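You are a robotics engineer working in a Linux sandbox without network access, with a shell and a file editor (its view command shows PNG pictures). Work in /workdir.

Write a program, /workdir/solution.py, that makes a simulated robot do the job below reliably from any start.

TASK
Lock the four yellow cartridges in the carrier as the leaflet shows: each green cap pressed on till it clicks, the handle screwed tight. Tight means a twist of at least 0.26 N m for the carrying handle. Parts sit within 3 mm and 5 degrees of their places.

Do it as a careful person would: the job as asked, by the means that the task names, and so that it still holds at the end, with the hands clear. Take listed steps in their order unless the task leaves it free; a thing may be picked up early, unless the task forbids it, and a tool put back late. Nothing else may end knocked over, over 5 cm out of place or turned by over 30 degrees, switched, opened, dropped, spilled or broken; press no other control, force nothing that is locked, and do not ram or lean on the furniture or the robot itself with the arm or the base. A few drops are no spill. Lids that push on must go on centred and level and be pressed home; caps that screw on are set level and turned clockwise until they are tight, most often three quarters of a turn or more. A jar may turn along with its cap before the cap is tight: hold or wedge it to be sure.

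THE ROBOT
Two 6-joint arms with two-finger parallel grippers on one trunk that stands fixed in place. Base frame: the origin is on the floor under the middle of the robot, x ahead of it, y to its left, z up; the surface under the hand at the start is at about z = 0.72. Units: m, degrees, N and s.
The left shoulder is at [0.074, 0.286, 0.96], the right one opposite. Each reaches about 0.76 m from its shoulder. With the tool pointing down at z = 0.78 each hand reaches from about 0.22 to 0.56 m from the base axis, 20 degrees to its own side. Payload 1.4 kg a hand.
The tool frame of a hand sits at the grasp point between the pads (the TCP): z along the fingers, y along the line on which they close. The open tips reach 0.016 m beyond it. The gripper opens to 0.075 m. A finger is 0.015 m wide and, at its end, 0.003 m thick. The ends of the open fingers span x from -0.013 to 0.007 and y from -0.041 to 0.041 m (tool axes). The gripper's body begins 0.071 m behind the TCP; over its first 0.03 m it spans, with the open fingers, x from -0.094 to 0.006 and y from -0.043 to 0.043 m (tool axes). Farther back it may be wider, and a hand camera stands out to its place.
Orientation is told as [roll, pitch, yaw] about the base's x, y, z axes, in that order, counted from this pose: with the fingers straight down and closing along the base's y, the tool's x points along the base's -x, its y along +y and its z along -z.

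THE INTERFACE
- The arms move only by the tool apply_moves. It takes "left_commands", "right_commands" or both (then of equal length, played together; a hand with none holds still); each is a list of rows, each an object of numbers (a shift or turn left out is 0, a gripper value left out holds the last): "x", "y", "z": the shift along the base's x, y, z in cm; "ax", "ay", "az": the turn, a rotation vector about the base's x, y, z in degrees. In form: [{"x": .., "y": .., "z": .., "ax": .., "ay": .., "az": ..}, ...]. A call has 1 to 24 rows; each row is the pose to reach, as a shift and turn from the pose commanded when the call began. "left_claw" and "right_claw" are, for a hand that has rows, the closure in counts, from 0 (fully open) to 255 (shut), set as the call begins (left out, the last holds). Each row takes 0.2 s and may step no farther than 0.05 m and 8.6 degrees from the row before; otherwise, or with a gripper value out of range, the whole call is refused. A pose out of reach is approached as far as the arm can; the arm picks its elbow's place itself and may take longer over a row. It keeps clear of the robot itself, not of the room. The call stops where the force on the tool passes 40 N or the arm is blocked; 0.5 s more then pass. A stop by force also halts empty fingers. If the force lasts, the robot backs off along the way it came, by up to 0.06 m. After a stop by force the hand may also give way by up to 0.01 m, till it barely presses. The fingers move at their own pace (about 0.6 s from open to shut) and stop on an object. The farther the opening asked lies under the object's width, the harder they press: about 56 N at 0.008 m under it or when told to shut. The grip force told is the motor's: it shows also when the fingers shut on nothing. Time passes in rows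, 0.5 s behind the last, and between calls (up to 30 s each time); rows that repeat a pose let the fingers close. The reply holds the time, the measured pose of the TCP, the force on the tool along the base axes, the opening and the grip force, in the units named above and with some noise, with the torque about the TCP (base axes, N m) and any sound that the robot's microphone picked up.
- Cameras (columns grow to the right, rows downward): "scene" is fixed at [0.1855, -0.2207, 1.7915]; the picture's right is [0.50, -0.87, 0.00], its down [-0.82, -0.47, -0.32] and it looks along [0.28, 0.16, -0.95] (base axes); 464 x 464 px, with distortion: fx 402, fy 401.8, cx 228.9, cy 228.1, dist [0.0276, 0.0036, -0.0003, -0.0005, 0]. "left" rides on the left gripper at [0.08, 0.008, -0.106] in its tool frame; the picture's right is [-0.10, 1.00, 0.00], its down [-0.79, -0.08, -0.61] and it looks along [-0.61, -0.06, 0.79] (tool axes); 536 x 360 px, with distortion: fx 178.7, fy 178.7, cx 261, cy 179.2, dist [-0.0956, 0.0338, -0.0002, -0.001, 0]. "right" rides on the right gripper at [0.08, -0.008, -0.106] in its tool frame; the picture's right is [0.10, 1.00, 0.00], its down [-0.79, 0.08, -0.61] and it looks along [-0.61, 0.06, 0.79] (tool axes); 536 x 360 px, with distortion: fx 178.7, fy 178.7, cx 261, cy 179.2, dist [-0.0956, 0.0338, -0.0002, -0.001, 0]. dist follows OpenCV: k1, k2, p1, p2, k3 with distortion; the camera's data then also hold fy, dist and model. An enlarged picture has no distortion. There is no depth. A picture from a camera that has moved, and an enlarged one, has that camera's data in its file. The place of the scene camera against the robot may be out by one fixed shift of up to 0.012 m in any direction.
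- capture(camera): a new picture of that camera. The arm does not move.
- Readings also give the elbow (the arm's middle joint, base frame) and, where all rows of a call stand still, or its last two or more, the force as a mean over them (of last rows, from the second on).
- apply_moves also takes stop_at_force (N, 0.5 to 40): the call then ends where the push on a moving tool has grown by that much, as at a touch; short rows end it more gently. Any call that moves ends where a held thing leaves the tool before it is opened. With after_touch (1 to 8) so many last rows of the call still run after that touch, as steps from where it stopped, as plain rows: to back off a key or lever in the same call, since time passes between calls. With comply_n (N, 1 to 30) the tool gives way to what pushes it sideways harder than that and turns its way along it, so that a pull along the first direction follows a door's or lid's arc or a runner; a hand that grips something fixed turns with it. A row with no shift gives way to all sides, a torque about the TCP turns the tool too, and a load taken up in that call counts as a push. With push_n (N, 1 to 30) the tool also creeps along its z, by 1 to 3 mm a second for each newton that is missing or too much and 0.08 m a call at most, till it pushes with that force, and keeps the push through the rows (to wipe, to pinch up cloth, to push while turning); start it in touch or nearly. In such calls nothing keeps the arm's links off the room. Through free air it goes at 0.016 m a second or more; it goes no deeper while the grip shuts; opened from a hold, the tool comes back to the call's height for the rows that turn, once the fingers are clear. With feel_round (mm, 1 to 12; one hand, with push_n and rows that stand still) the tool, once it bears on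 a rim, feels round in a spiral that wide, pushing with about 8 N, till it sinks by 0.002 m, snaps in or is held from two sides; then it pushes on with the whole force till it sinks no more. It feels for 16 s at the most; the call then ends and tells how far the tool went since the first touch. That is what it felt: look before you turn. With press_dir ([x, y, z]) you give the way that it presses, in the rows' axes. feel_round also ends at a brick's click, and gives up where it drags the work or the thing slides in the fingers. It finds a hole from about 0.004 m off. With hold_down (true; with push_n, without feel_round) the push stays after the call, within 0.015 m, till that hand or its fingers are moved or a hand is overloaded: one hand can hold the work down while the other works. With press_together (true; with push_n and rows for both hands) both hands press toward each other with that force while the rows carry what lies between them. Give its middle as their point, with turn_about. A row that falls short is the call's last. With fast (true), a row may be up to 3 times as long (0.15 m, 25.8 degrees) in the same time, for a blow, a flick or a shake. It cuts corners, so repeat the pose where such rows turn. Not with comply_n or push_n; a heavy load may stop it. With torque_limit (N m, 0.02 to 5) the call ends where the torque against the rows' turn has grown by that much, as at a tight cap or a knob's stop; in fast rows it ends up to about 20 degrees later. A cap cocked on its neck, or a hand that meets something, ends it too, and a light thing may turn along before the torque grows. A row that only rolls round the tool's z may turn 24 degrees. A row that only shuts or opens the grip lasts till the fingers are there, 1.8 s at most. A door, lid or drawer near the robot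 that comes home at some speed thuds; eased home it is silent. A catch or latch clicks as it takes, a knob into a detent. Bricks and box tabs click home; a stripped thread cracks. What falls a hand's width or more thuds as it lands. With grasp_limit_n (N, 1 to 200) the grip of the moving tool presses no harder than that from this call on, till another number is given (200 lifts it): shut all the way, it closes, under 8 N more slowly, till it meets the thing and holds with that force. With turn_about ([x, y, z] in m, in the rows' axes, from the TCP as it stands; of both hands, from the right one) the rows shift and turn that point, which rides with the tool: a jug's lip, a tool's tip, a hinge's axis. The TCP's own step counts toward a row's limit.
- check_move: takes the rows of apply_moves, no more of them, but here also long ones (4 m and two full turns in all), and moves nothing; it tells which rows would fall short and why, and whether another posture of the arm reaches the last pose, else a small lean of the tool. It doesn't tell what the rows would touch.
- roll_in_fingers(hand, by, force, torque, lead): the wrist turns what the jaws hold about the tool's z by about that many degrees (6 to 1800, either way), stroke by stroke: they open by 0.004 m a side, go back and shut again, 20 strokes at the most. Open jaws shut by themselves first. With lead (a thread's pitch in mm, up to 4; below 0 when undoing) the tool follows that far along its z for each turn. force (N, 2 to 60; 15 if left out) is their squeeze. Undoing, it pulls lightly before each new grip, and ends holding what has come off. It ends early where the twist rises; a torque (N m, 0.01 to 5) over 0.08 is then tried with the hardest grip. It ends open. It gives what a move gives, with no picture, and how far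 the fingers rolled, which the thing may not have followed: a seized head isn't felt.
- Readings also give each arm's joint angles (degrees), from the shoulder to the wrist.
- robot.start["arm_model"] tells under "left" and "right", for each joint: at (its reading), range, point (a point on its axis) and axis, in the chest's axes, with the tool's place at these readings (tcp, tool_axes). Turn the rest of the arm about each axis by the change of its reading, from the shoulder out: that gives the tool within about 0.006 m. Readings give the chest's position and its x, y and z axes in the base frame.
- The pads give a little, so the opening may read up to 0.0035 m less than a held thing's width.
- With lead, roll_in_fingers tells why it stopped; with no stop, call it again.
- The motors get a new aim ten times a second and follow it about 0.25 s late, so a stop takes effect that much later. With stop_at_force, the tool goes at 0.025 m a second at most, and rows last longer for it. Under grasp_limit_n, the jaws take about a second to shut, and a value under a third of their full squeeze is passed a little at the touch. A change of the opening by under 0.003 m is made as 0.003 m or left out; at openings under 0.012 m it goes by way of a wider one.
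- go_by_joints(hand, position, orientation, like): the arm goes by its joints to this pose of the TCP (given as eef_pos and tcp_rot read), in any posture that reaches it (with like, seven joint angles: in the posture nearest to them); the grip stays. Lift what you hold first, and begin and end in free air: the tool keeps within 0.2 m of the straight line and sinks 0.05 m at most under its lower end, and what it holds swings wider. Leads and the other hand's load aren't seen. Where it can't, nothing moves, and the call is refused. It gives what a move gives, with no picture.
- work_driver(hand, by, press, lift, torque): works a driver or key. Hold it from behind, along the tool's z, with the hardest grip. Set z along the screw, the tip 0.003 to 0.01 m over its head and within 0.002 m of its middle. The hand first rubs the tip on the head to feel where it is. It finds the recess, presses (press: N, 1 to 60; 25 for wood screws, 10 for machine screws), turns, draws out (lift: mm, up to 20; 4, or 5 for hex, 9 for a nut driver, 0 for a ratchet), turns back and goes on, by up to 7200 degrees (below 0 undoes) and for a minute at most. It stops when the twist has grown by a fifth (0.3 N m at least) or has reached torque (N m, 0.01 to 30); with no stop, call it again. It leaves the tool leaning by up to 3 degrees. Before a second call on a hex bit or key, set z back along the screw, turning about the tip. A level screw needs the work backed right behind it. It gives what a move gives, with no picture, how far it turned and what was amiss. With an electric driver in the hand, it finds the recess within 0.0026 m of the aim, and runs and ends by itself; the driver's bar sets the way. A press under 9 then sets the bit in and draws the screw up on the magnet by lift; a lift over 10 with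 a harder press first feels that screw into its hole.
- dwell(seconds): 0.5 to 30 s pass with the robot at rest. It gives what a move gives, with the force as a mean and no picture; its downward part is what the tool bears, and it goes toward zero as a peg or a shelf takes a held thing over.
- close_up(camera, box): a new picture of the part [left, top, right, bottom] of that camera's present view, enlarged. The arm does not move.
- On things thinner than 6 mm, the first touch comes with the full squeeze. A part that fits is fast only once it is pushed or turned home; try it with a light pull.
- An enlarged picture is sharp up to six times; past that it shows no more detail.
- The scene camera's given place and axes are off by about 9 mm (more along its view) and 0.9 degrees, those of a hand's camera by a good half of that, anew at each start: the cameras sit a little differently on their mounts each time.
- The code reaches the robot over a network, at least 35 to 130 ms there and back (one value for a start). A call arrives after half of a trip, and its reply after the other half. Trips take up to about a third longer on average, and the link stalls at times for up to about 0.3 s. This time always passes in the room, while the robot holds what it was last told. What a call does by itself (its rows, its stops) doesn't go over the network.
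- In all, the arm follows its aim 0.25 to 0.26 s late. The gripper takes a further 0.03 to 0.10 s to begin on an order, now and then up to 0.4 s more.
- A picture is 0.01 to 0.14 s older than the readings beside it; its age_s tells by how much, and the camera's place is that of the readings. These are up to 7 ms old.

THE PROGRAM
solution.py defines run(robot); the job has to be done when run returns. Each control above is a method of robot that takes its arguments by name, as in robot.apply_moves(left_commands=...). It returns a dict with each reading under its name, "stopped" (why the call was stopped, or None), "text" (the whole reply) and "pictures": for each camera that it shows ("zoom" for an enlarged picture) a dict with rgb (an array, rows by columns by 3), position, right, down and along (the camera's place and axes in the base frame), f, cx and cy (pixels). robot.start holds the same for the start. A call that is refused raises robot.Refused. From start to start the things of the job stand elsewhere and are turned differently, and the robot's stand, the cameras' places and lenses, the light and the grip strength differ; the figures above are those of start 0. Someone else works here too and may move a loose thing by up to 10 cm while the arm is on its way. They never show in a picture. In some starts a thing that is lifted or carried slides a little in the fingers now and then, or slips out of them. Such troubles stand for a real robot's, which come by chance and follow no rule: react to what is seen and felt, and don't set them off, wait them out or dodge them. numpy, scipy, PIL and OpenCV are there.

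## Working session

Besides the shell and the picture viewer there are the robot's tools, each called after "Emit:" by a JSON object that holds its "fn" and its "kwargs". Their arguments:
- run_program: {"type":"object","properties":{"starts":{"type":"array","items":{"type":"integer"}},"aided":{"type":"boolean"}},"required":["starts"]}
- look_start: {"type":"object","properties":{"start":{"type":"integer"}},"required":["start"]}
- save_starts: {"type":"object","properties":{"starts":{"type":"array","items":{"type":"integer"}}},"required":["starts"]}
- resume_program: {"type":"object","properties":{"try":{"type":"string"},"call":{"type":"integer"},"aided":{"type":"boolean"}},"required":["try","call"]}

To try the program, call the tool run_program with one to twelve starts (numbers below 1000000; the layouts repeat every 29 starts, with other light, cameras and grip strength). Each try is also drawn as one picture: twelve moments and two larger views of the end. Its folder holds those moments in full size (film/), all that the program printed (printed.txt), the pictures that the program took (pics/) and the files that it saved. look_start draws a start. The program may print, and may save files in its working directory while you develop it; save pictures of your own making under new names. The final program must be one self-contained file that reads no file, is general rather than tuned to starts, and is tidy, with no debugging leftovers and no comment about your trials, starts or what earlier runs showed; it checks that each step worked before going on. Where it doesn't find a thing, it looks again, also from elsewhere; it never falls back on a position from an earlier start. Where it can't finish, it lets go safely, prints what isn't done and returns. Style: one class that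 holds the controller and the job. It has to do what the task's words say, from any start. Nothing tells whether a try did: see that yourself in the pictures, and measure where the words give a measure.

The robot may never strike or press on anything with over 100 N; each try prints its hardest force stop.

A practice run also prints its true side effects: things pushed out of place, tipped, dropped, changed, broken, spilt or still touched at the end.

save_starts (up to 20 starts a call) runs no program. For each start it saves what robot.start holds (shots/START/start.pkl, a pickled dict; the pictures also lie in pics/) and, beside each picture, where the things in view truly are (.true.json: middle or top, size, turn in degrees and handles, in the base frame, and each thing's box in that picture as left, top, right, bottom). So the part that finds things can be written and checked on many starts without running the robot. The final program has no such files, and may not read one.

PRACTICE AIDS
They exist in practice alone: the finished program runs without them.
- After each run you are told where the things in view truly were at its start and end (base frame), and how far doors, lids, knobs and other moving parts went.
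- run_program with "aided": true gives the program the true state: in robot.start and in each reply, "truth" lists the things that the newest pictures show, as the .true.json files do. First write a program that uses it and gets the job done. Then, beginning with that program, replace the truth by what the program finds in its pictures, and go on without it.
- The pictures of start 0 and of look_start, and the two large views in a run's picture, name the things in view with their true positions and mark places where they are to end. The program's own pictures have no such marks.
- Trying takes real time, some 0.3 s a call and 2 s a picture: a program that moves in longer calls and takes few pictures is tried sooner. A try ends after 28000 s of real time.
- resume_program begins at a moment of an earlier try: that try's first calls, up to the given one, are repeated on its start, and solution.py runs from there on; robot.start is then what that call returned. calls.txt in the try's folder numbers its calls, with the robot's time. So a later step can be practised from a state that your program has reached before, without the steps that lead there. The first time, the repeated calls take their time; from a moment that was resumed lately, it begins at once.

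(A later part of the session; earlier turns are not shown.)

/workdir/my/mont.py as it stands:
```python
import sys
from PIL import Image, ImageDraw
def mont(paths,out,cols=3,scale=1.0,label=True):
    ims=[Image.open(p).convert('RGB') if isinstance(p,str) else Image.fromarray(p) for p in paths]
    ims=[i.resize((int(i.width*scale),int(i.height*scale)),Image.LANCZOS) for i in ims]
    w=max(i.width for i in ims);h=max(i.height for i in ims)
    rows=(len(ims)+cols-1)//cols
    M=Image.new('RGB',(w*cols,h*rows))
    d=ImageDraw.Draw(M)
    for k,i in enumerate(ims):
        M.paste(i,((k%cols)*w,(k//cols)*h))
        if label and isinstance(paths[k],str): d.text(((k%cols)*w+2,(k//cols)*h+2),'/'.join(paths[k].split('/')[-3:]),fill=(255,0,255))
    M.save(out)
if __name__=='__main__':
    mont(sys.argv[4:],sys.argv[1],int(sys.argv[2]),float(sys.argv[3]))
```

View /workdir/runs/048_start25/film.png

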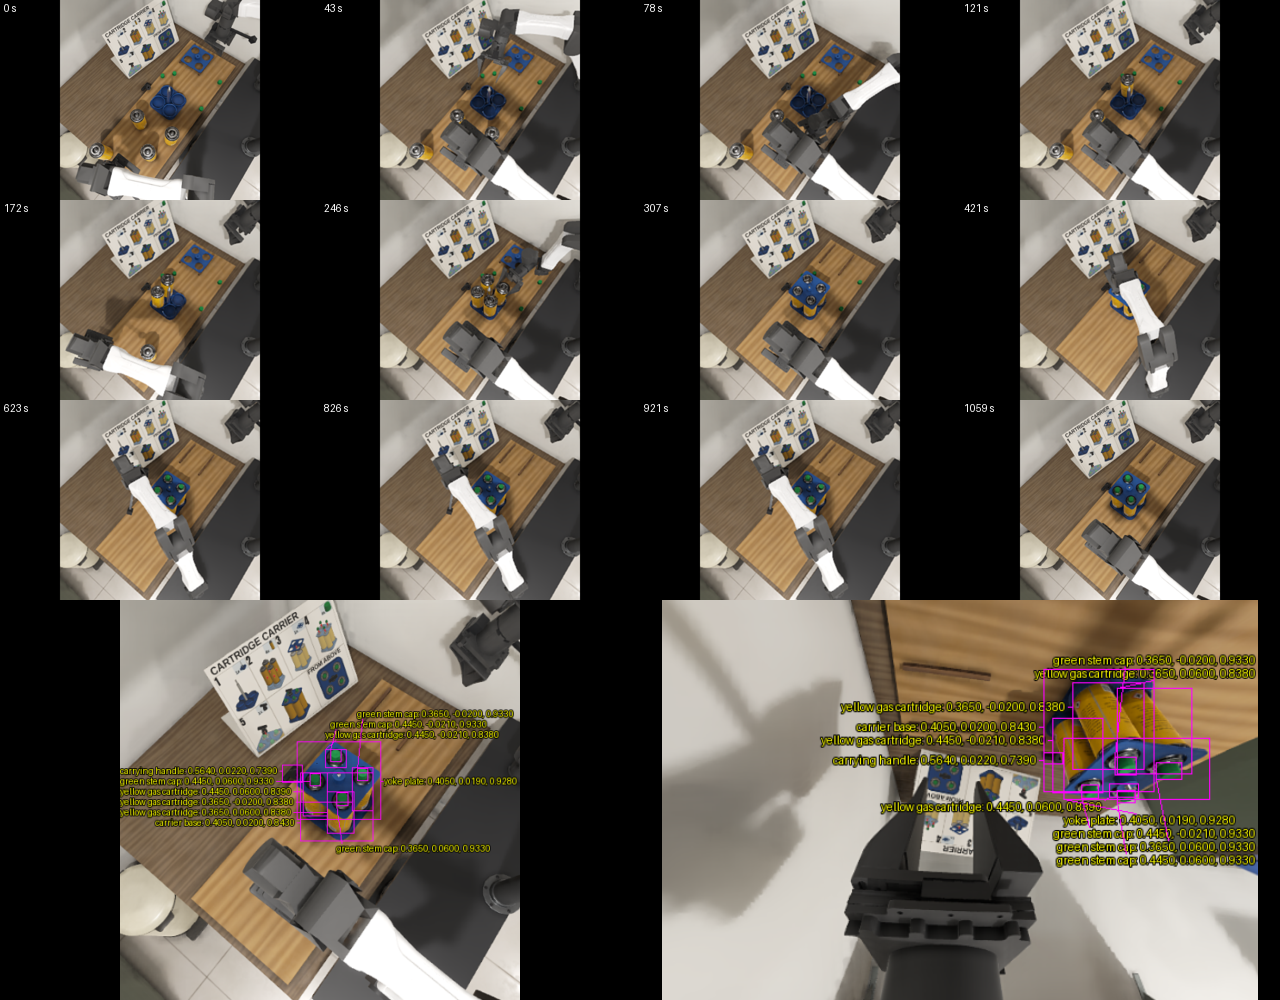

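```bash
cd /workdir/my; cp ../solution.py final_048.py; cp -r src src_v13; wc -l src/*; cat run_all.py; cat dev.py; cat src/80_job*
```

```text
   202 src/10_head.py
   183 src/20_parts.py
   243 src/30_vision.py
   243 src/40_core.py
   216 src/50_find.py
   214 src/60_move.py
   438 src/70_hands.py
   386 src/80_job.py
  2125 total
import sys; sys.path.insert(0,'/workdir/my')
from dev import *
def run(robot):
    J=Dev(robot)
    try: J.run()
    finally: J.save('end')
from job import *
import job,pickle,time,os,sys
from mont import mont
np.set_printoptions(precision=1,suppress=True,linewidth=200)
NAMES={'carrier base':CARRIER,'yellow gas cartridge':CARTRIDGE,'yoke plate':YOKE,'green stem cap':CAP,'carrying handle':HANDLE}
KINDS={k.name:k for k in NAMES.values()}
CEN={'carrier':108,'cartridge':95.5,'yoke plate':13,'cap':9,'handle':24.5}
SKIP=('left_','right_','chest','text','pictures','time','truth','head pan')
def log(*a):
    with open('log.txt','a') as f: print(*a,file=f)
class Spy:
    quiet=False
    def __init__(s,r): s.r=r;s.start=r.start;s.Refused=r.Refused;s.calls=0;s.log=[];s.shots=[];s.truth=r.start.get('truth')
    def __getattr__(s,n):
        f=getattr(s.r,n)
        def g(**k):
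            s.calls+=1;o=f(**k);s.log.append((n,k,{a:b for a,b in o.items() if a not in('pictures','text')}))
            if o.get('pictures'): s.shots.append(o['pictures'])
            if o.get('truth'): s.truth=o['truth']
            x={a:b for a,b in o.items() if not a.startswith(SKIP) and b is not None and a!='taken' and 'joints allow' not in a and 'an f, cx' not in a}
            x={a:b for a,b in x.items() if not a.startswith(('stopped in','stops so'))}
            if s.quiet: x.pop('stopped',0)
            if x and n!='check_move': log(f'   !! #{s.calls}',x)
            return o
        return g
def overlay(J,v,scale=1,things=None):
    im=cv2.resize(np.clip(v.image,0,255).astype(np.uint8),None,fx=scale,fy=scale,interpolation=cv2.INTER_CUBIC)
    for s in J.sightings(v,J.things if things is None else things):
        for u in s.edges.pixels: cv2.circle(im,tuple(np.round((u*scale+(scale-1)/2)*16).astype(int)),12,(255,0,255),-1,cv2.LINE_AA,4)
    return im
class Dev(CarrierJob):
    most=8;pics=True;loud=True;keep=None
    def __init__(s,robot): super().__init__(Spy(robot))
    def err(s,t):
        """estimate minus truth, relative to the carrier, mm"""
        T=s.robot.truth or [];c=apply(s.pose(t),np.array([0,0,CEN[t.kind.name]/1000]))[0]
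        b=[o for o in T if o['name']=='carrier base']
        if b and not hasattr(s,'b0'): s.b0=np.array(b[0]['centre'])
        if b: s.b0=np.array(b[0]['centre'])
        o=[o for o in T if NAMES.get(o['name']) is t.kind]
        if not o or not hasattr(s,'b0'): return '?'
        c=c-apply(s.pose(s.carrier),np.array([0,0,.108]))[0]+s.b0
        o=min(o,key=lambda o:norm(c-o['centre']))
        return f"err{(c-o['centre'])*1000} true{(o['centre']-s.b0)*1000+[0,0,108-CEN[t.kind.name]]} tilt {lean(s.pose(t))/DEG:.1f}/{o['tilt']} yaw {o['yaw']}"
    def state(s,arm,tag='',goal=None):
        r=s.reply;n=arm.name;e='' if goal is None else f"miss{(s.tool(arm)-goal)[:3,3]*1000}"
        print(f"  #{s.robot.calls} t{r['time']:.0f} {tag} {e} F{np.array(r.get(n+'_mean force',r[n+'_ft_force']))} T{np.round(r[n+'_wrist_torque'],2).tolist()} w{arm.opening*1000:.1f} g{r[n+'_grasp_force']}")
    def true_of(s,t):
        c=apply(s.pose(t),np.array([0,0,CEN[t.kind.name]/1000]))[0]
        o=[o for o in s.robot.truth or [] if NAMES.get(o['name']) is t.kind]
        return min(o,key=lambda o:norm(c-o['centre'])) if o else None
    def note(s,w,*a):
        n=f"#{s.robot.calls} t{s.reply['time']:.0f}" if hasattr(s,'reply') else ''
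        if w=='look':
            arm,things,views=a
            if s.pics:
                for i,v in enumerate(views): cv2.imwrite(f'o{s.robot.calls-len(views)+i+1:04d}.jpg',overlay(s,v)[...,::-1])
            log(f'  {n} look',*[f"{t.kind.name} m{-1 if t.match is None else t.match:.2f} p{s.painted(t,views[0])[0]:.2f} {s.err(t)}"+(f" hand{t.pose[:3,3]*1000}" if t is arm.held else '') for t in things],*[f'BAD {t.kind.name} {t.match:.2f}/{t.shown:.0f}/p{s.painted(t,views[0])[0]:.2f}' for t in s.things if t.match is not None and t.match<0.45 and t not in things and t.on is None])
        elif w in('sink','sunk','press'):
            d=inv(frame(a[1][:3,3]))@s.pose(a[0].held);r=s.reply;m=a[0].name
            log(f"   {n} {w} at{d[:3,3]*1000} lean{d[:2,2]/DEG} F{np.array(r[m+'_ft_force'])}")
        elif w=='way':
            if a[0]<0 or norm(a[1][:3])>7*DEG: log(f"  {n} WAY gap {a[0]*1000:.1f} turn {norm(a[1][:3])/DEG:.1f} shift {norm(a[1][3:])*1000:.1f}")
        elif w=='at grasp': log(f"  {n} at grasp miss{(s.tool(a[0])-a[2])[:3,3]*1000}")
        elif w=='plan':
            p=a[0];log(f"{n} PLAN {p.thing.kind.name} at{s.middle(p.thing)*1000} {p.arm.name} cost {p.cost:.1f} w{p.width*1000:.0f} tilt {180-lean(p.grasp)/DEG:.0f} -> {'seat' if p.goal.seat is not None else 'stop'}{p.goal.pose[:3,3]*1000} lean {lean(p.goal.pose)/DEG:.0f}")
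        elif w=='seated': log(f"{n} SEATED {a[0].kind.name} {s.err(a[0])}");s.save(f'at{s.robot.calls:04d}')
        elif w in('stroke','tighten'):
            r=s.reply;m=a[0].name;log(f"  {n} {w} w{a[0].opening*1000:.1f} T{r[m+'_wrist_torque'][2]} F{r[m+'_ft_force']} {(a[2] or '')[:60]} {s.err(a[1])} car {[o['yaw'] for o in s.robot.truth or [] if 'base' in o['name']]}")
        elif w=='reconsider':
            if s.matched(a[0])>max(a[1]+.17,.5): log(f"  {n} RECONSIDERED {a[0].kind.name} {a[1]:.2f}->{s.matched(a[0]):.2f} {s.err(a[0])}")
        elif w=='ringed':
            if a[0].any(): log(f"     ringed seen {a[0].mean():.2f} px/mm {a[2]:.1f} q",np.round(np.quantile(a[1][a[0]>0],[.1,.25,.5,.75,.9]),3).tolist())
        elif w=='ends':
            v=a[1];pickle.dump((inv(s.camera(v)[0])@a[0].pose,v.image.astype(np.float16),v.focal,v.centre,v.distortion,s.uncovered(v,[]).astype(np.uint8),a[0].pose,s.true_of(a[0])),open(f'ends{s.robot.calls:04d}.pkl','wb'))
            cv2.imwrite(f'o{s.robot.calls:04d}.jpg',overlay(s,a[1])[...,::-1]);log(f"  {n} ENDS votes {a[2]:.2f} axis{a[0].pose[:2,2]} {s.err(a[0])}")
        elif w=='peck': log(f"  {n} PECK aim{a[0]*1000} touched{a[1]*1000} h{a[2]*1000:.1f}")
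        elif w=='rivals':
            if len(a[1])>1: log(f"  {n} rivals {a[0].kind.name}",[f'm{t.match:.2f} f{t.fill:.0f} ax{p[:2,2].round(1)}' for p,t in zip(a[1],a[2])])
        elif w=='gone': log(f"{n} GONE {a[0].kind.name} {a[0].match:.2f}/{a[0].shown:.0f} {s.err(a[0])}")
        elif w=='search':
            log(f"{n} SEARCH lost {[t.kind.name for t in s.lost]}");cv2.imwrite(f'o{s.robot.calls:04d}.jpg',overlay(s,a[0])[...,::-1])
        elif w=='setback': 
            log(f"{n} SETBACK",sys.exc_info()[1]);s.nset=getattr(s,'nset',0)+1
            if s.nset>s.most: raise SystemError('too many setbacks')
    def look(s,arm,*things):
        import io
        f=io.BytesIO();vs=[a.view for a in s.arms];idx=[(s.things+s.lost).index(t) for t in things]
        for a in s.arms: a.view=None
        s.dump(f)
        for a,v in zip(s.arms,vs): a.view=v
        s.robot.shots=[];views=super().look(arm,*things)
        if s.keep_looks:
            sh=[{k:{**p,'rgb':cv2.imencode('.png',p['rgb'])[1]} for k,p in x.items()} for x in s.robot.shots]
            pickle.dump((f.getvalue(),arm.name,idx,sh,s.robot.truth),open(f'look{s.robot.calls:04d}.pkl','wb'))
        return views
    keep_looks=True
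    def survey(s):
        super().survey();log('SURVEY',[t.kind.name for t in s.lost]);s.save(f'at{s.robot.calls:04d}')
    def save(s,name):
        s.dump(open(name+'.pkl','wb'));pickle.dump(s.robot.log,open('log.pkl','wb'));log('saved',name,'cpu',round(time.process_time()))
    def dump(s,f):
        s.at=s.robot.calls;d={k:v for k,v in s.__dict__.items() if k not in('robot','reply')}
        d['arms']=s.arms
        class P(pickle.Pickler):
            def persistent_id(_,o): return next((n for n,k in KINDS.items() if k is o),None) or next(((n,i) for n,k in KINDS.items() for i,x in enumerate(getattr(k,'seats',())) if x is o),None)
        P(f).dump(d);f.flush()
    def restore_from(s,path):
        class U(pickle.Unpickler):
            def persistent_load(_,n): return KINDS[n] if isinstance(n,str) else KINDS[n[0]].seats[n[1]]
        s.__dict__.update(U(open(path,'rb') if isinstance(path,str) else path).load());s.robot.calls=s.at
        for a in s.arms:
            for k,v in dict(lag=0,origin=None,mounts=[np.r_[np.array([-28.43,-31.32,91.79] if a.side>0 else [-30.57,-27.68,81.11])*DEG,.0795,.0078*a.side,-.1065]]*9).items(): a.__dict__.setdefault(k,v)
        s.__dict__.setdefault('failed',[]);s.__dict__.setdefault('daring',0)
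        s.__dict__.setdefault('random',np.random.default_rng(0));return s
def offline(path):
    J=Dev.__new__(Dev);J.robot=Record(truth=None,calls=0);return J.restore_from(path)

    # ------------------------------------------------------------ finding everything

    def survey(self):
        """Look over the table from above, find the parts and note what stands around them."""
        for arm in self.arms:
            self.balance_white(self.picture(arm))
            self.send(arm, self.true_joints(arm) + np.outer([0.3, 0.6, 1], [0, -5, -3, -6, 0, 0]) * DEG)
        self.furniture.append(block(600, 50, 0, 2000, at=shift(0.4, -0.52)))
        views = []
        for arm in self.arms:
            for joints in OUTLOOKS:
                views += self.view_from(arm, joints * [arm.side, 1, 1, 1, arm.side, arm.side])
        if not self.find_carrier(views):
            for view in self.further_views(np.array([0.43, 0])):
                views.append(view)
                if self.find_carrier([view]):
                    break
            else:
                raise RuntimeError("the carrier can't be seen")
        self.board = self.carrier.pose @ shift(*BOARD_MIDDLE)
        self.find_all(views)
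        self.refit(views)
        self.board = self.carrier.pose @ shift(*BOARD_MIDDLE)
        self.furnish()

    def look_closely(self, thing):
        """Look at a loose thing from several sides, until it is plain how it rests."""
        thing.told = True
        for view in islice(self.further_views(self.middle(thing)[:2]), 5):
            self.absorb(view, self.things)
            self.examine(thing, [view, *self.enlarge(view.arm, [thing])])
            thing.votes += 0.4 * (thing.kind is HANDLE and (thing.match or 0) > 0.7)
            if thing in self.lost or thing.votes > 0.7:
                break

    def make_sure(self, things):
        """Look closely at those of the things that seem to rest in an odd way."""
        for thing in things:
            odd = abs(lean(thing.pose) - lean(thing.kind.rests[0])) > 15 * DEG or self.may_tip(thing)
            if odd and not thing.told and thing in self.things:
                self.look_closely(thing)

    def furnish(self, daring=0):
        """Note what stands around the board. With daring, margins and the ample room for the leaflet are cut down."""
        self.furniture = [Record(half=box.half, corner=box.corner, at=self.board @ box.at) for box in SURROUNDINGS]
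        self.furniture[-1].at = shift(0.012 * daring, -0.022 * daring) @ self.furniture[-1].at
        self.daring = daring

    def view_from(self, arm, joints):
        """A list with the view from these joint angles; empty if the arm can't get there."""
        return [self.picture(arm)] if self.park(self.other(arm)) and self.travel(arm, joints) else []

    def further_views(self, centre):
        """Views of a spot on the table from several sides, then of other spots, the nearest first."""
        spots = np.array(list(product((0.28, 0.48, 0.66), (-0.38, -0.13, 0.13, 0.38))))
        ways = pointing(*np.array(list(product(range(-120, 121, 20), range(0, 61, 15)))).T * DEG)
        used = np.zeros((1, 3))
        for spot in [centre] * 3 + list(spots[np.argsort(norm(spots - centre, axis=1))]):
            tools = shift(*spot, BOARD_TOP) @ ways @ shift(-0.02, 0, -np.array([[0.24], [0.3], [0.38]]))
            tools = tools[tools[..., 2, 3] > 0.95]
            new = np.minimum(cdist(tools[:, :3, 3], used).min(1), 0.15)
            merit, merits = 2 * new - norm(tools[:, :3, 3] - [*spot, BOARD_TOP], axis=1), []
            for arm in self.arms:
                joints = self.solve(arm, tools)
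                fine = self.clearance(arm, joints, self.obstacles(), other=PARKED) > 0.02
                merits.append(np.where(fine & (self.room(arm, joints) > 0) & (arm.held is None), merit, -np.inf))
            side, best = np.unravel_index(np.argmax(merits), np.shape(merits))
            if np.isfinite(merits[side][best]):
                used = np.vstack([used, tools[best, :3, 3]])
                yield from self.view_from(self.arms[side], self.solve(self.arms[side], tools[best]))

    def follow_carrier(self):
        """Seek the carrier, with what rides on it, round the place where it was; first without moving."""
        start = self.carrier.pose
        trials = [(shift(*aside) @ start @ turn(Z, angle * DEG), (0, 0, 12), (20, 20, 0))
                  for angle, aside in product((0, 30, -30), ASIDES)]
        for view in chain(map(self.picture, self.arms), self.further_views(start[:2, 3])):
            self.review(view)
            self.reconsider(self.carrier, [view], trials)
            self.note("search", view)
            if self.matched(self.carrier) > 0.65:
                return
        raise RuntimeError("the carrier can't be seen")

    def search(self):
        """Look from more and more places until no part is lost."""
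        zones = [box.at[:2, 3] for thing in self.lost for box in thing.zone]
        views = []
        for view in self.further_views(zones[0] if zones else self.board[:2, 3]):
            self.review(view)
            views.append(view)
            self.find_all(views[-3:])
            self.note("search", view)
            if not self.lost:
                break
        for thing in self.lost:
            thing.zone = []

    # ------------------------------------------------------------ the steps of the leaflet

    def of_kind(self, kind):
        return [thing for thing in self.things if thing.kind is kind]

    def loose(self, kind):
        return [thing for thing in self.of_kind(kind) if thing.seat is None]

    def free_seats(self, kind):
        return [seat for seat in kind.seats if all(thing.seat is not seat for thing in self.of_kind(kind))]

    def grasp_cost(self, thing):
        return (self.efforts(thing, self.resting(thing.kind, self.pose(thing))) + thing.kind.costs).min()

    def clear_the_way(self):
        """Move small parts away from the carrier that the hands can get at now, but hardly once it is full."""
        self.make_sure(self.loose(CAP) + self.loose(HANDLE))
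        for thing in self.loose(CAP) + self.loose(HANDLE):
            if thing in self.things and norm((self.pose(thing) - self.carrier.pose)[:2, 3]) < 0.25:
                self.furnish(daring=2)
                now, things = self.grasp_cost(thing), self.things
                self.things = [other for other in things if other.kind is CAP or other is thing]
                self.furniture += [block(81, 81, 0, 30, 35, self.carrier.pose),
                                   block(75, 75, 0, 200, 20, self.carrier.pose)]
                later, self.things = self.grasp_cost(thing), things
                self.furnish()
                if later > max(3.5, now + 0.5):
                    plan = self.best_plan([thing], [self.seating(thing.kind, thing.kind.seats[-1])], direct=False)
                    if plan:
                        self.take(plan)
                        self.set_aside(plan.arm, plan.goal)

    def set_aside(self, arm, *wanted):
        if not any(self.put_down(arm, stop) for stop in [*wanted, *self.stops(arm.held), arm.origin]):
            raise RuntimeError(f"no place to set the {arm.held.kind.name} down")

    def best_plan(self, things, goals, direct=True):
        """The best first leg for bringing one of the things to one of the goals, more daring only if need be."""
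        for daring in range(4):
            self.furnish(daring)
            plans = [self.plan(thing, goals) for thing in things if direct]
            if all(plan.cost > 7 for plan in plans):
                plans += [self.plan(thing, goals, self.stops(thing), direct) for thing in things]
            plan = min(plans, key=lambda plan: plan.cost)
            if plan.cost < (np.inf if daring == 3 else 22):
                return plan
        self.furnish()
        return None

    def choose(self, kind, goals):
        """A plan for one of the loose parts of a kind."""
        self.make_sure(self.loose(kind))
        for _ in range(2):
            plan = self.loose(kind) and self.best_plan(self.loose(kind), goals)
            if plan:
                return plan
            for thing in self.loose(kind):
                self.look_closely(thing)
        for thing in self.loose(kind):
            self.lose(thing)
        raise RuntimeError(f"no {kind.name} can be seen and grasped")

    def fetch(self, kind, seats):
        """Bring a loose part over one of the seats, grasping it anew on the way if need be."""
        for _ in range(4):
            if self.lost:
                self.search()
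            plan = self.choose(kind, [self.seating(kind, seat) for seat in seats])
            self.take(plan)
            if plan.goal.seat is None:
                self.set_aside(plan.arm, plan.goal)
                continue
            if self.gone(self.carrier, plan.arm.view):
                self.follow_carrier()
            self.doubt(self.carrier, (0, 0, 0.5), (1, 1, 0))
            for seat in sorted(seats, key=lambda seat: seat is not plan.goal.seat):
                spin = self.carry(plan.arm, self.seating(kind, seat))
                if spin is not None and self.matched(self.carrier) < 0.35:
                    self.follow_carrier()
                    spin = self.carry(plan.arm, self.seating(kind, seat))
                if spin is not None:
                    return plan.arm, seat, spin
            self.set_aside(plan.arm)
        raise RuntimeError(f"the {kind.name} can't be brought to its seat")

    def fit(self, kind, seats):
        """Put one more part of a kind into one of the seats."""
        arm, seat, spin = self.fetch(kind, seats)
        self.clicked, self.screwed = False, 0
        self.sink(arm, seat @ spin)
        self.push_home(arm, self.carrier.pose @ seat @ spin)
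        self.leave_seated(arm, seat, spin)

    def refit_askew(self, thing):
        """Grasp anew a thing that leans in its seat or stands too high there, and push it home."""
        seat, spin = thing.seat, turn(Z, heading(thing.pose))
        plan = self.best_plan([thing], [self.seating(thing.kind, seat)])
        if not plan:
            raise RuntimeError(f"the {thing.kind.name} can't be grasped in its seat")
        self.grip(plan.arm, thing, plan.grasp, plan.width)
        self.push_home(plan.arm, self.carrier.pose @ seat @ spin)
        self.leave_seated(plan.arm, seat, spin)

    def push_home(self, arm, seat):
        """Bring the held thing, which has entered its seat, all the way down. If it leans, it is pulled upright."""
        kind, pull, down = arm.held.kind, np.zeros(2), 0
        if kind is not CAP:
            self.descend(arm, seat)
        if kind is CARTRIDGE or kind is YOKE and self.height(arm, seat) > 3 * MM:
            for force in (10, 16, 22, 28, 34, 34, 34):
                self.press(arm, seat, force, pull)
                *miss, height = (self.tool(arm) - self.over(arm, seat))[:3, 3]
                pull = np.clip(pull - miss, -0.03, 0.03)
                down += height < 5.5 * MM
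                if down >= 2 and norm(miss) < 4 * MM:
                    break

    def see_seated(self, thing, views, seat):
        """Judge from views if a thing sits right in a seat, or rather leans there or stands too high."""
        doubts = [((1, 1, 3), (1, 1, 1)), ((4, 4, 3), (1, 1, 1)), ((0, 0, 3), (1, 1, 8)), ((4, 4, 3), (1, 1, 6))]
        self.reconsider(thing, views, [(seat @ turn(Z, heading(thing.pose)), *doubt) for doubt in doubts], seat[:3, 3])

    def leave_seated(self, arm, seat, spin):
        """Let go of the held thing in its seat, and see from two sides that it sits there."""
        thing = arm.held
        self.doubt(self.carrier, (0, 0, 1), (2, 2, 0))
        self.believe(thing, self.carrier, seat @ spin, (0.5, 0.5, 3), (0.7, 0.7, 1), seat[:3, 3])
        views = self.let_go(arm)
        self.see_seated(thing, views, seat)
        if not self.sees(thing) and self.painted(thing, views[0])[0] < 0.6:
            self.lose(thing)
            raise RuntimeError(f"the {thing.kind.name} didn't stay in its seat")
        thing.seat = seat
        if thing.kind not in SMALL:
            self.see_seated(thing, views + self.look(self.other(arm), thing), seat)
        if self.askew(thing):
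            raise RuntimeError(f"the {thing.kind.name} doesn't sit right")
        self.believe(thing, self.carrier, seat @ turn(Z, heading(thing.pose)), (0.3, 0.3, 1), (0.7, 0.7, 0.4))
        self.note("seated", thing)

    def askew(self, thing):
        return (thing.seat is not None and thing.on is self.carrier and thing.kind not in SMALL
                and ((thing.pose - thing.seat)[2, 3] > 4.5 * MM or lean(thing.pose) > 2 * DEG))

    def round_handle(self, handle, headings, tilt):
        """Poses of the tool at the handle's bar, with the fingers tilted toward these headings."""
        return shift(*(self.pose(handle) @ BAR)[:3, 3]) @ pointing(headings, tilt) @ shift(z=-7 * MM)

    def choose_sweep(self, handle):
        """The arm, tilt and last heading that best allow quarter turns of the handle, and a bit more."""
        headings, sweeps = np.arange(-150, 151, 5) * DEG, []
        for arm, tilt in product(self.arms, np.array([40, 50, 60, 70]) * DEG):
            costs = self.effort(arm, self.round_handle(handle, headings, tilt), handle, FULL_OPENING)
            sweeps += [(costs[i:i + 24].mean() + 0.1 * tilt, arm, tilt, headings[i + 5])
                       for i in range(len(costs) - 23)]
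        cost, *sweep = min(sweeps, key=lambda sweep: sweep[0])
        if cost == np.inf:
            raise RuntimeError("no arm can turn the handle")
        return sweep

    def swing(self, arm, handle, tilt, end, pace, **options):
        """Swing the hand round the stud to a heading. Gives the reason if it is stopped."""
        start = bearing(self.tool(arm))
        headings = np.linspace(start, end, int(abs(end - start) / pace) + 2)[1:]
        return self.send(arm, self.solve(arm, self.round_handle(handle, headings, tilt)), **options)

    def tighten(self, arm, handle, tilt):
        """The last twist, made while pressing down so that the carrier doesn't turn along. True if it is tight."""
        axis = (inv(self.tool(arm)) @ self.pose(handle))[:3, 3]
        self.bear(arm, -1, axis)
        give = norm((self.command(arm, arm.joints) - arm.reading)[:3, 3])
        self.bear(arm, -min(10, 0.065 / give), axis)  # with more give the robot would stop as if blocked
        tight = False
        if not self.swing(arm, handle, tilt, bearing(self.tool(arm)), DEG, touching=True, step=0.008):
            stopped = self.swing(arm, handle, tilt, bearing(self.tool(arm)) - 22 * DEG, DEG,
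                                 touching=True, torque_limit=TIGHT_TORQUE)
            tight = "torque" in (stopped or "") or self.reply[arm.name + "_wrist_torque"][2] > TIGHT_TORQUE
            self.note("tighten", arm, handle, stopped)
        self.bear(arm, 0)
        self.swing(arm, handle, tilt, bearing(self.tool(arm)), DEG, touching=True, step=0.02)
        return tight

    def screw_tight(self, handle):
        """Screw the handle down by quarter turns, holding its bar by the ends and by the sides in turn."""
        arm, tilt, end = self.choose_sweep(handle)
        jams = 0
        for stroke in range(30):
            start = end + 5 * DEG + (heading(self.pose(handle)) - end - 5 * DEG) % (90 * DEG)
            if stroke == 0:
                grasp = inv(self.pose(handle)) @ self.round_handle(handle, start, tilt)
                self.approach(arm, handle, grasp, FULL_OPENING)
            else:
                self.swing(arm, handle, tilt, start, 7.5 * DEG)
                self.doubt(self.carrier, (0, 0, 1), (1, 1, 0))
                self.look(arm)
                goal = self.round_handle(handle, start, tilt)
                self.settle(arm, goal, goal[:3, 2], MM)
            self.fingers(arm, 0)
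            start, gripped = bearing(self.tool(arm)), 14 * MM < arm.opening < 62 * MM
            stopped = gripped and self.swing(arm, handle, tilt, end, 5 * DEG, touching=True, torque_limit=SNUG_TORQUE)
            if stopped and self.screwed > 0.7 * THREAD_LENGTH:
                self.tight = self.tighten(arm, handle, tilt)
            self.note("stroke", arm, handle, stopped)
            now = bearing(self.tool(arm))
            self.screwed = min(THREAD_LENGTH, self.screwed + THREAD_PITCH * (start - now) / (360 * DEG))
            bar = now + round((heading(self.pose(handle)) - start) / (90 * DEG)) * 90 * DEG - heading(self.carrier.pose)
            pose = handle.seat @ shift(z=-self.screwed) @ turn(Z, bar)
            self.believe(handle, self.carrier, pose, (0.2, 0.2, 3), (0.2, 0.2, 1))
            jams += bool(stopped)
            if self.tight or jams > 3 or not gripped:
                break
            self.fingers(arm, FULL_OPENING)
        self.draw_back(arm, handle, FULL_OPENING)
        self.look(arm, handle)
        if not gripped:
            self.lose(handle)
        if not self.tight:
            raise RuntimeError("the handle doesn't get tight")

    # ------------------------------------------------------------ the whole job

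    def work(self):
        """Do whatever the leaflet still asks for, in its order."""
        if self.board is None:
            self.survey()
        for thing in list(filter(self.askew, self.things)):
            self.refit_askew(thing)
        for kind in LEAFLET:
            while self.free_seats(kind):
                if self.lost:
                    self.search()
                seats = self.free_seats(kind)
                if kind is CARTRIDGE:
                    self.clear_the_way()
                    seats = [seat for seat in seats if seat[0, 3] == seats[0][0, 3]]  # the far pockets first
                self.fit(kind, seats)
        self.screw_tight(*self.of_kind(HANDLE))

    def recover(self):
        """After a setback, get the hands free and look again."""
        for arm in self.arms:
            if arm.held:
                self.hold_up(arm)
                self.glide(arm, shift(z=arm.held.kind.hover) @ self.tool(arm), 0.008, touching=True)
                self.inspect(arm)
                self.set_aside(arm)
            elif self.board is not None:
                self.bear(arm, 0)
                self.look(arm)
                if self.matched(self.carrier) < 0.35:
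                    self.follow_carrier()

    def undone(self):
        missing = [f"{count} x {kind.name} not fitted" for kind in LEAFLET if (count := len(self.free_seats(kind)))]
        missing += [f"a {thing.kind.name} sits askew" for thing in filter(self.askew, self.things)]
        return missing + ([] if self.tight else ["handle not tight"])

    def attempt(self, *steps):
        """Run steps and tell if all went well. No failure may keep the hands from getting free."""
        try:
            for step in steps:
                step()
        except Exception as setback:
            print("Setback:", setback)
            self.note("setback")
            return False
        return True

    def finish(self):
        """Get the hands clear. A thing that is still held is set down on what lies below it."""
        for arm in self.arms:
            if arm.held:
                pose = self.pose(arm.held)
                self.descend(arm, shift(z=TABLE_TOP - apply(pose, arm.held.kind.skin)[:, 2].min()) @ pose)
                self.lose(arm.held)
                self.let_go(arm)
            self.park(arm)

    def run(self):
        if not (self.attempt(self.work) or any(self.attempt(self.recover, self.work) for _ in range(MOST_SETBACKS))):
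            self.attempt(self.recover)
        self.attempt(self.finish)
        print("Not done: " + ", ".join(self.undone()) if self.undone() else "Done: all parts fitted, handle tight.")


def run(robot):
    CarrierJob(robot).run()
```

```bash
cd /workdir/my; cat src/50_find*
```

```text
    # ------------------------------------------------------------ finding things

    def inside_board(self, places):
        """How far places (x, y) lie within the rim of the board."""
        if self.board is None:
            return np.ones(np.shape(places)[:-1])
        return (BOARD_HALF - np.abs((places - self.board[:2, 3]) @ self.board[:2, :2])).min(-1)

    def floor(self, places):
        return np.where(self.inside_board(places) > 0, BOARD_TOP, TABLE_TOP)

    def floors(self, place):
        """The heights at which a thing may rest at about this place, the likelier first."""
        top = self.floor(place)
        return [top, TABLE_TOP + BOARD_TOP - top] if abs(self.inside_board(place)) < RIM else [top]

    def at_rim(self, thing):
        return thing.on is None and abs(self.inside_board(self.middle(thing)[:2])) < RIM

    def may_tip(self, thing):
        return thing.kind in SMALL and self.at_rim(thing) and not stands(thing.pose)

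    def footing(self, thing):
        """Least gap between a thing and the table or board, and how it changes with the unknowns."""
        skin = apply(inv(self.board) @ thing.pose @ twist(np.vstack([np.zeros(6), 1e-5 * np.eye(6)])), thing.kind.skin)
        gaps = np.min([block_distance(box, apply(inv(box.at), skin)) for box in SURROUNDINGS[:2]], (0, 2))
        slopes = np.zeros(len(self.covariance))
        slopes[thing.slots] = (gaps[1:] - gaps[0]) / 1e-5
        return gaps[0], slopes

    def uncovered(self, view, things):
        """Mask of the pixels in which neither the robot nor one of these things shows."""
        camera = self.camera(view)[0]
        mask = np.ones(view.image.shape[:2], np.uint8)
        shapes = [corners for corners, _ in self.robot_in(view, camera)]
        shapes += [apply(inv(camera) @ self.pose(thing), block_skin(box))
                   for thing in things for box in thing.kind.blocks]
        for corners in shapes:
            corners = corners[corners[:, 2] > 0.25 * norm(corners, axis=1)]
            if len(corners) > 2:
                cv2.fillConvexPoly(mask, cv2.convexHull(project(view, corners).astype(np.int32)), 0)
        return cv2.erode(mask, np.ones((3, 3))).astype(np.float32)

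    def overhead(self, views, masks, colour, height):
        """Map of the table: how well the views agree on a colour at a height over it."""
        points = np.dstack([TABLE_CELLS, self.floor(TABLE_CELLS) + height])
        total, weight = 0, 0.4
        for view, mask in zip(views, masks):
            camera = self.camera(view)[0]
            pixels = project(view, apply(inv(camera), points))
            seen = sample(mask, pixels, cv2.BORDER_CONSTANT) * ramp(norm(points - camera[:3, 3], axis=2), 0.95, 0.55)
            total, weight = total + seen * sample(np.ascontiguousarray(view.like[..., colour]), pixels), weight + seen
        return (total / weight).astype(np.float32)

    def guesses(self, kind, rest, views, known=()):
        """Places where a part may rest in this way, likeliest first: each a score and the poses that fit there."""
        masks = [self.uncovered(view, known) for view in views]
        if kind is CARTRIDGE:  # its steel top may hide all of its yellow
            masks = [mask * (1 - 0.8 * view.like[..., STEEL]) for mask, view in zip(masks, views)]
        height = apply(rest, kind.middle)[0, 2]
        levels = {0: 1} if height < 0.06 else {-0.13: -0.3, -0.07: 0.4, 0: 0.4, 0.06: 0.4, 0.13: -0.3}
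        evidence = sum(weight * self.overhead(views, masks, kind.colour, height + h) for h, weight in levels.items())
        poses, filters = zip(*footprints(kind, rest))
        scores = np.array([cv2.filter2D(evidence, -1, kernel, borderType=cv2.BORDER_CONSTANT) for kernel in filters])
        if self.board is not None:  # neither beyond the table nor in the leaflet's pictures
            x, y = np.moveaxis((TABLE_CELLS - self.board[:2, 3]) @ self.board[:2, :2], -1, 0)
            scores *= (np.abs(y) < 0.52) & (x > -0.25) & (x < np.where(y > 0.01, 0.35, 0.21))
        for _ in range(6):
            best = np.unravel_index(scores.argmax(), scores.shape)
            if scores[best] < 0.2:
                break
            near = norm(TABLE_CELLS - TABLE_CELLS[best[1:]], axis=2) < np.ptp(kind.skin, axis=0).min() / 2 + 0.01
            places, rivals, chosen = TABLE_CELLS[near], scores[:, near], []
            for i in np.argsort(-rivals.max(1)):
                if rivals[i].max() > 0.8 * scores[best] and all(pose[:3, 2] @ poses[i][:3, 2] < 0.5 for pose in chosen):
                    chosen.append(shift(*places[rivals[i].argmax()]) @ poses[i])
            yield scores[best], [shift(z=top) @ pose for pose in chosen[:3]
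                                 for top in self.floors(pose[:2, 3])[:1 + (kind is CAP)]]
            scores[:, near] = 0

    def rest(self, thing, pose, spread):
        """Believe that a thing rests at about this pose. At the board's rim its height and tilt are open."""
        thing.on, thing.pose = None, pose
        tilt = 0.15 if stands(pose) else 15 if self.at_rim(thing) else 2 if thing.kind in SMALL else 0.5
        unsure = self.may_tip(thing) if thing.kind in SMALL else self.at_rim(thing) or thing.kind is YOKE
        height = 10 if unsure else 0.4
        self.believe(thing, None, pose, (tilt, tilt, 6), (spread, spread, height))

    def snapshot(self):
        return (self.covariance.copy(), [arm.errors.copy() for arm in self.arms],
                [(thing, thing.on, thing.pose, thing.match, thing.shown) for thing in self.things])

    def restore(self, snapshot):
        self.covariance = snapshot[0].copy()
        for arm, errors in zip(self.arms, snapshot[1]):
            arm.errors = errors.copy()
        for thing, *state in snapshot[2]:
            thing.on, thing.pose, thing.match, thing.shown = state

    def by_showing(self, thing, views):
        """The views that show a thing, those that show most of it first."""
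        shown = [sum(len(seen.edges.points) for seen in self.sightings(view, [thing])) for view in views]
        return [views[i] for i in np.argsort(shown)[::-1] if shown[i]]

    def painted(self, thing, view):
        """The share of a thing's patch in a view that has its paints, and the area of that patch in pixels."""
        camera = self.camera(view)[0]
        pose = inv(camera) @ self.pose(thing)
        skin = apply(pose, thing.kind.skin)
        skin = skin[:, :2] / np.maximum(skin[:, 2:], 0.03)
        low, high = skin.min(0) - 0.01, skin.max(0) + 0.01
        rays = np.c_[np.array(list(product(*np.linspace(low, high, 70).T))), np.ones(4900)]
        depth, paint = cast([(pose, thing.kind)], rays)
        others = [(inv(camera) @ self.pose(other), other.kind) for other in self.things if other is not thing]
        pixels = project(view, rays)[None]
        like = np.choose(paint, [sample(np.ascontiguousarray(view.like[..., i]), pixels)[0] for i in range(6)])
        like = np.maximum(like, 0.5 * (paint == STEEL))  # steel may mirror any colour
        seen = sample(self.uncovered(view, []), pixels, cv2.BORDER_CONSTANT)[0] * (depth < cast(others, rays)[0])
        return (like @ seen + 0.5) / (seen.sum() + 1), seen.sum() * np.prod((high - low) * view.focal) / 4900

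    def likeliest(self, thing, view):
        """Of all the ways in which a small thing can rest near its place, those whose outlines suit a view best."""
        kind, place, to_camera = thing.kind, self.middle(thing)[:2], inv(self.camera(view)[0])
        like = cv2.GaussianBlur(view.like[..., kind.colour], (0, 0), 1)
        clear = self.uncovered(view, [other for other in self.things if other is not thing])
        steps, ranked = shift(*np.array(list(product(np.arange(-12, 13) * 2 * MM, repeat=2))).T), []
        props = [(TABLE_TOP, rest) for rest in PROPS if kind is HANDLE and self.at_rim(thing)]
        for height, rest in chain(product(self.floors(place), kind.rests), props):
            trials = []
            for pose in shift(*place, height) @ turnings(kind, rest, 2):
                edges = visible_edges(view, to_camera @ pose, kind, [(to_camera @ pose, kind)], [])
                if (outer := ~edges.inner).any():
                    pixels = project(view, apply(to_camera @ steps @ pose, edges.points[outer]))
                    band = edges.normals[outer] * max(2, 2 * MM * view.focal[0] / norm((to_camera @ pose)[:3, 3]))
                    contrast = sample(like, pixels - band) - sample(like, pixels + band)
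                    scores = (sample(clear, pixels, cv2.BORDER_CONSTANT) * (contrast - 0.2)).sum(1)
                    trials.append((scores.max(), steps[scores.argmax()] @ pose))
            ranked += [pose for _, pose in sorted(trials, key=lambda trial: -trial[0])[:2]]
        return ranked

    def best_fit(self, thing, poses, views, spread):
        """Fit a resting thing from each of some rival poses. Gives the best fit: its match and the beliefs after it."""
        before, trials = self.snapshot(), []
        for pose in poses:
            self.rest(thing, pose, spread)
            matches = []
            for view in self.by_showing(thing, views)[:4]:
                self.absorb(view, [thing])
                matches += [thing.match] if thing.match is not None else []
            fill = sum((share - 0.4) * area for share, area in (self.painted(thing, view) for view in views))
            match = sum(matches) / (len(matches) + (0.4 if thing.kind in SMALL else 0.1))
            trials.append(Record(match=match * (fill > 0), fill=fill, after=self.snapshot()))
            self.restore(before)
        self.note("rivals", thing, poses, trials)
        least = max(FAIR_MATCH, 0.75 * max(trial.match for trial in trials))
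        return max(trials, key=lambda trial: (trial.match > least, trial.fill * (5 + trial.match)))

    def find(self, thing, views, spread=8):
        """Search the views for a lost thing, among what isn't one of the known things."""
        known, fits = list(self.things), []
        self.things.append(thing)
        for _, poses in chain.from_iterable(self.guesses(thing.kind, rest, views, known) for rest in thing.kind.rests):
            if thing.kind is HANDLE:
                self.rest(thing, poses[0], spread)
                poses += [pose for view in self.by_showing(thing, views)[:1] for pose in self.likeliest(thing, view)]
            fits.append(self.best_fit(thing, poses, views, spread))
            if fits[-1].match > (0.6 if thing.kind is HANDLE else FAIR_MATCH):  # shadows can look much like the handle
                break
        best = max(fits, key=lambda fit: fit.match, default=None)
        if best and best.match > FAIR_MATCH:
            self.restore(best.after)
            self.lost.remove(thing)
        else:
            self.things.remove(thing)
        return thing in self.things

    def find_all(self, views):
        failed = set()
        for thing in list(self.lost):
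            if thing.kind.name not in failed and not self.find(thing, views):
                failed.add(thing.kind.name)

    def find_carrier(self, views):
        """Find the carrier in the single view that shows it best, as the arms are not yet known well."""
        best = [max([score for score, _ in self.guesses(CARRIER, EYE, [view])], default=0) for view in views]
        for i in np.argsort(best)[::-1]:
            if self.find(self.carrier, [views[i]], 25):
                for view in self.by_showing(self.carrier, views[:i] + views[i + 1:]):
                    self.absorb(view, [self.carrier])
                return True
        return False

    def lose(self, thing):
        """Give up a thing's pose, and keep clear of where it may be now."""
        if thing in self.lost:
            return
        height = np.ptp(thing.kind.skin[:, 2]) / MM
        thing.zone = [drum(100 + np.abs(thing.kind.skin[:, :2]).max() / MM, 0, height,
                           shift(*self.middle(thing)[:2], BOARD_TOP))]
        thing.on = thing.seat = thing.match = None
        thing.told, thing.votes = False, 0
        self.things.remove(thing)
        self.lost.append(thing)

    def refit(self, views):
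        """Go through the views once more with all known things, giving less weight to the first fits."""
        self.covariance[:60, :60] += np.diag(np.tile(0.2 * ERROR_SPREAD, 2) ** 2)
        for thing in self.things:
            self.doubt(thing, (0, 0, 1), (3, 3, 0))
        for view in views:
            self.fade_wander(view.arm, 1)
            self.absorb(view, self.things)

    def note(self, *what):
        pass
```

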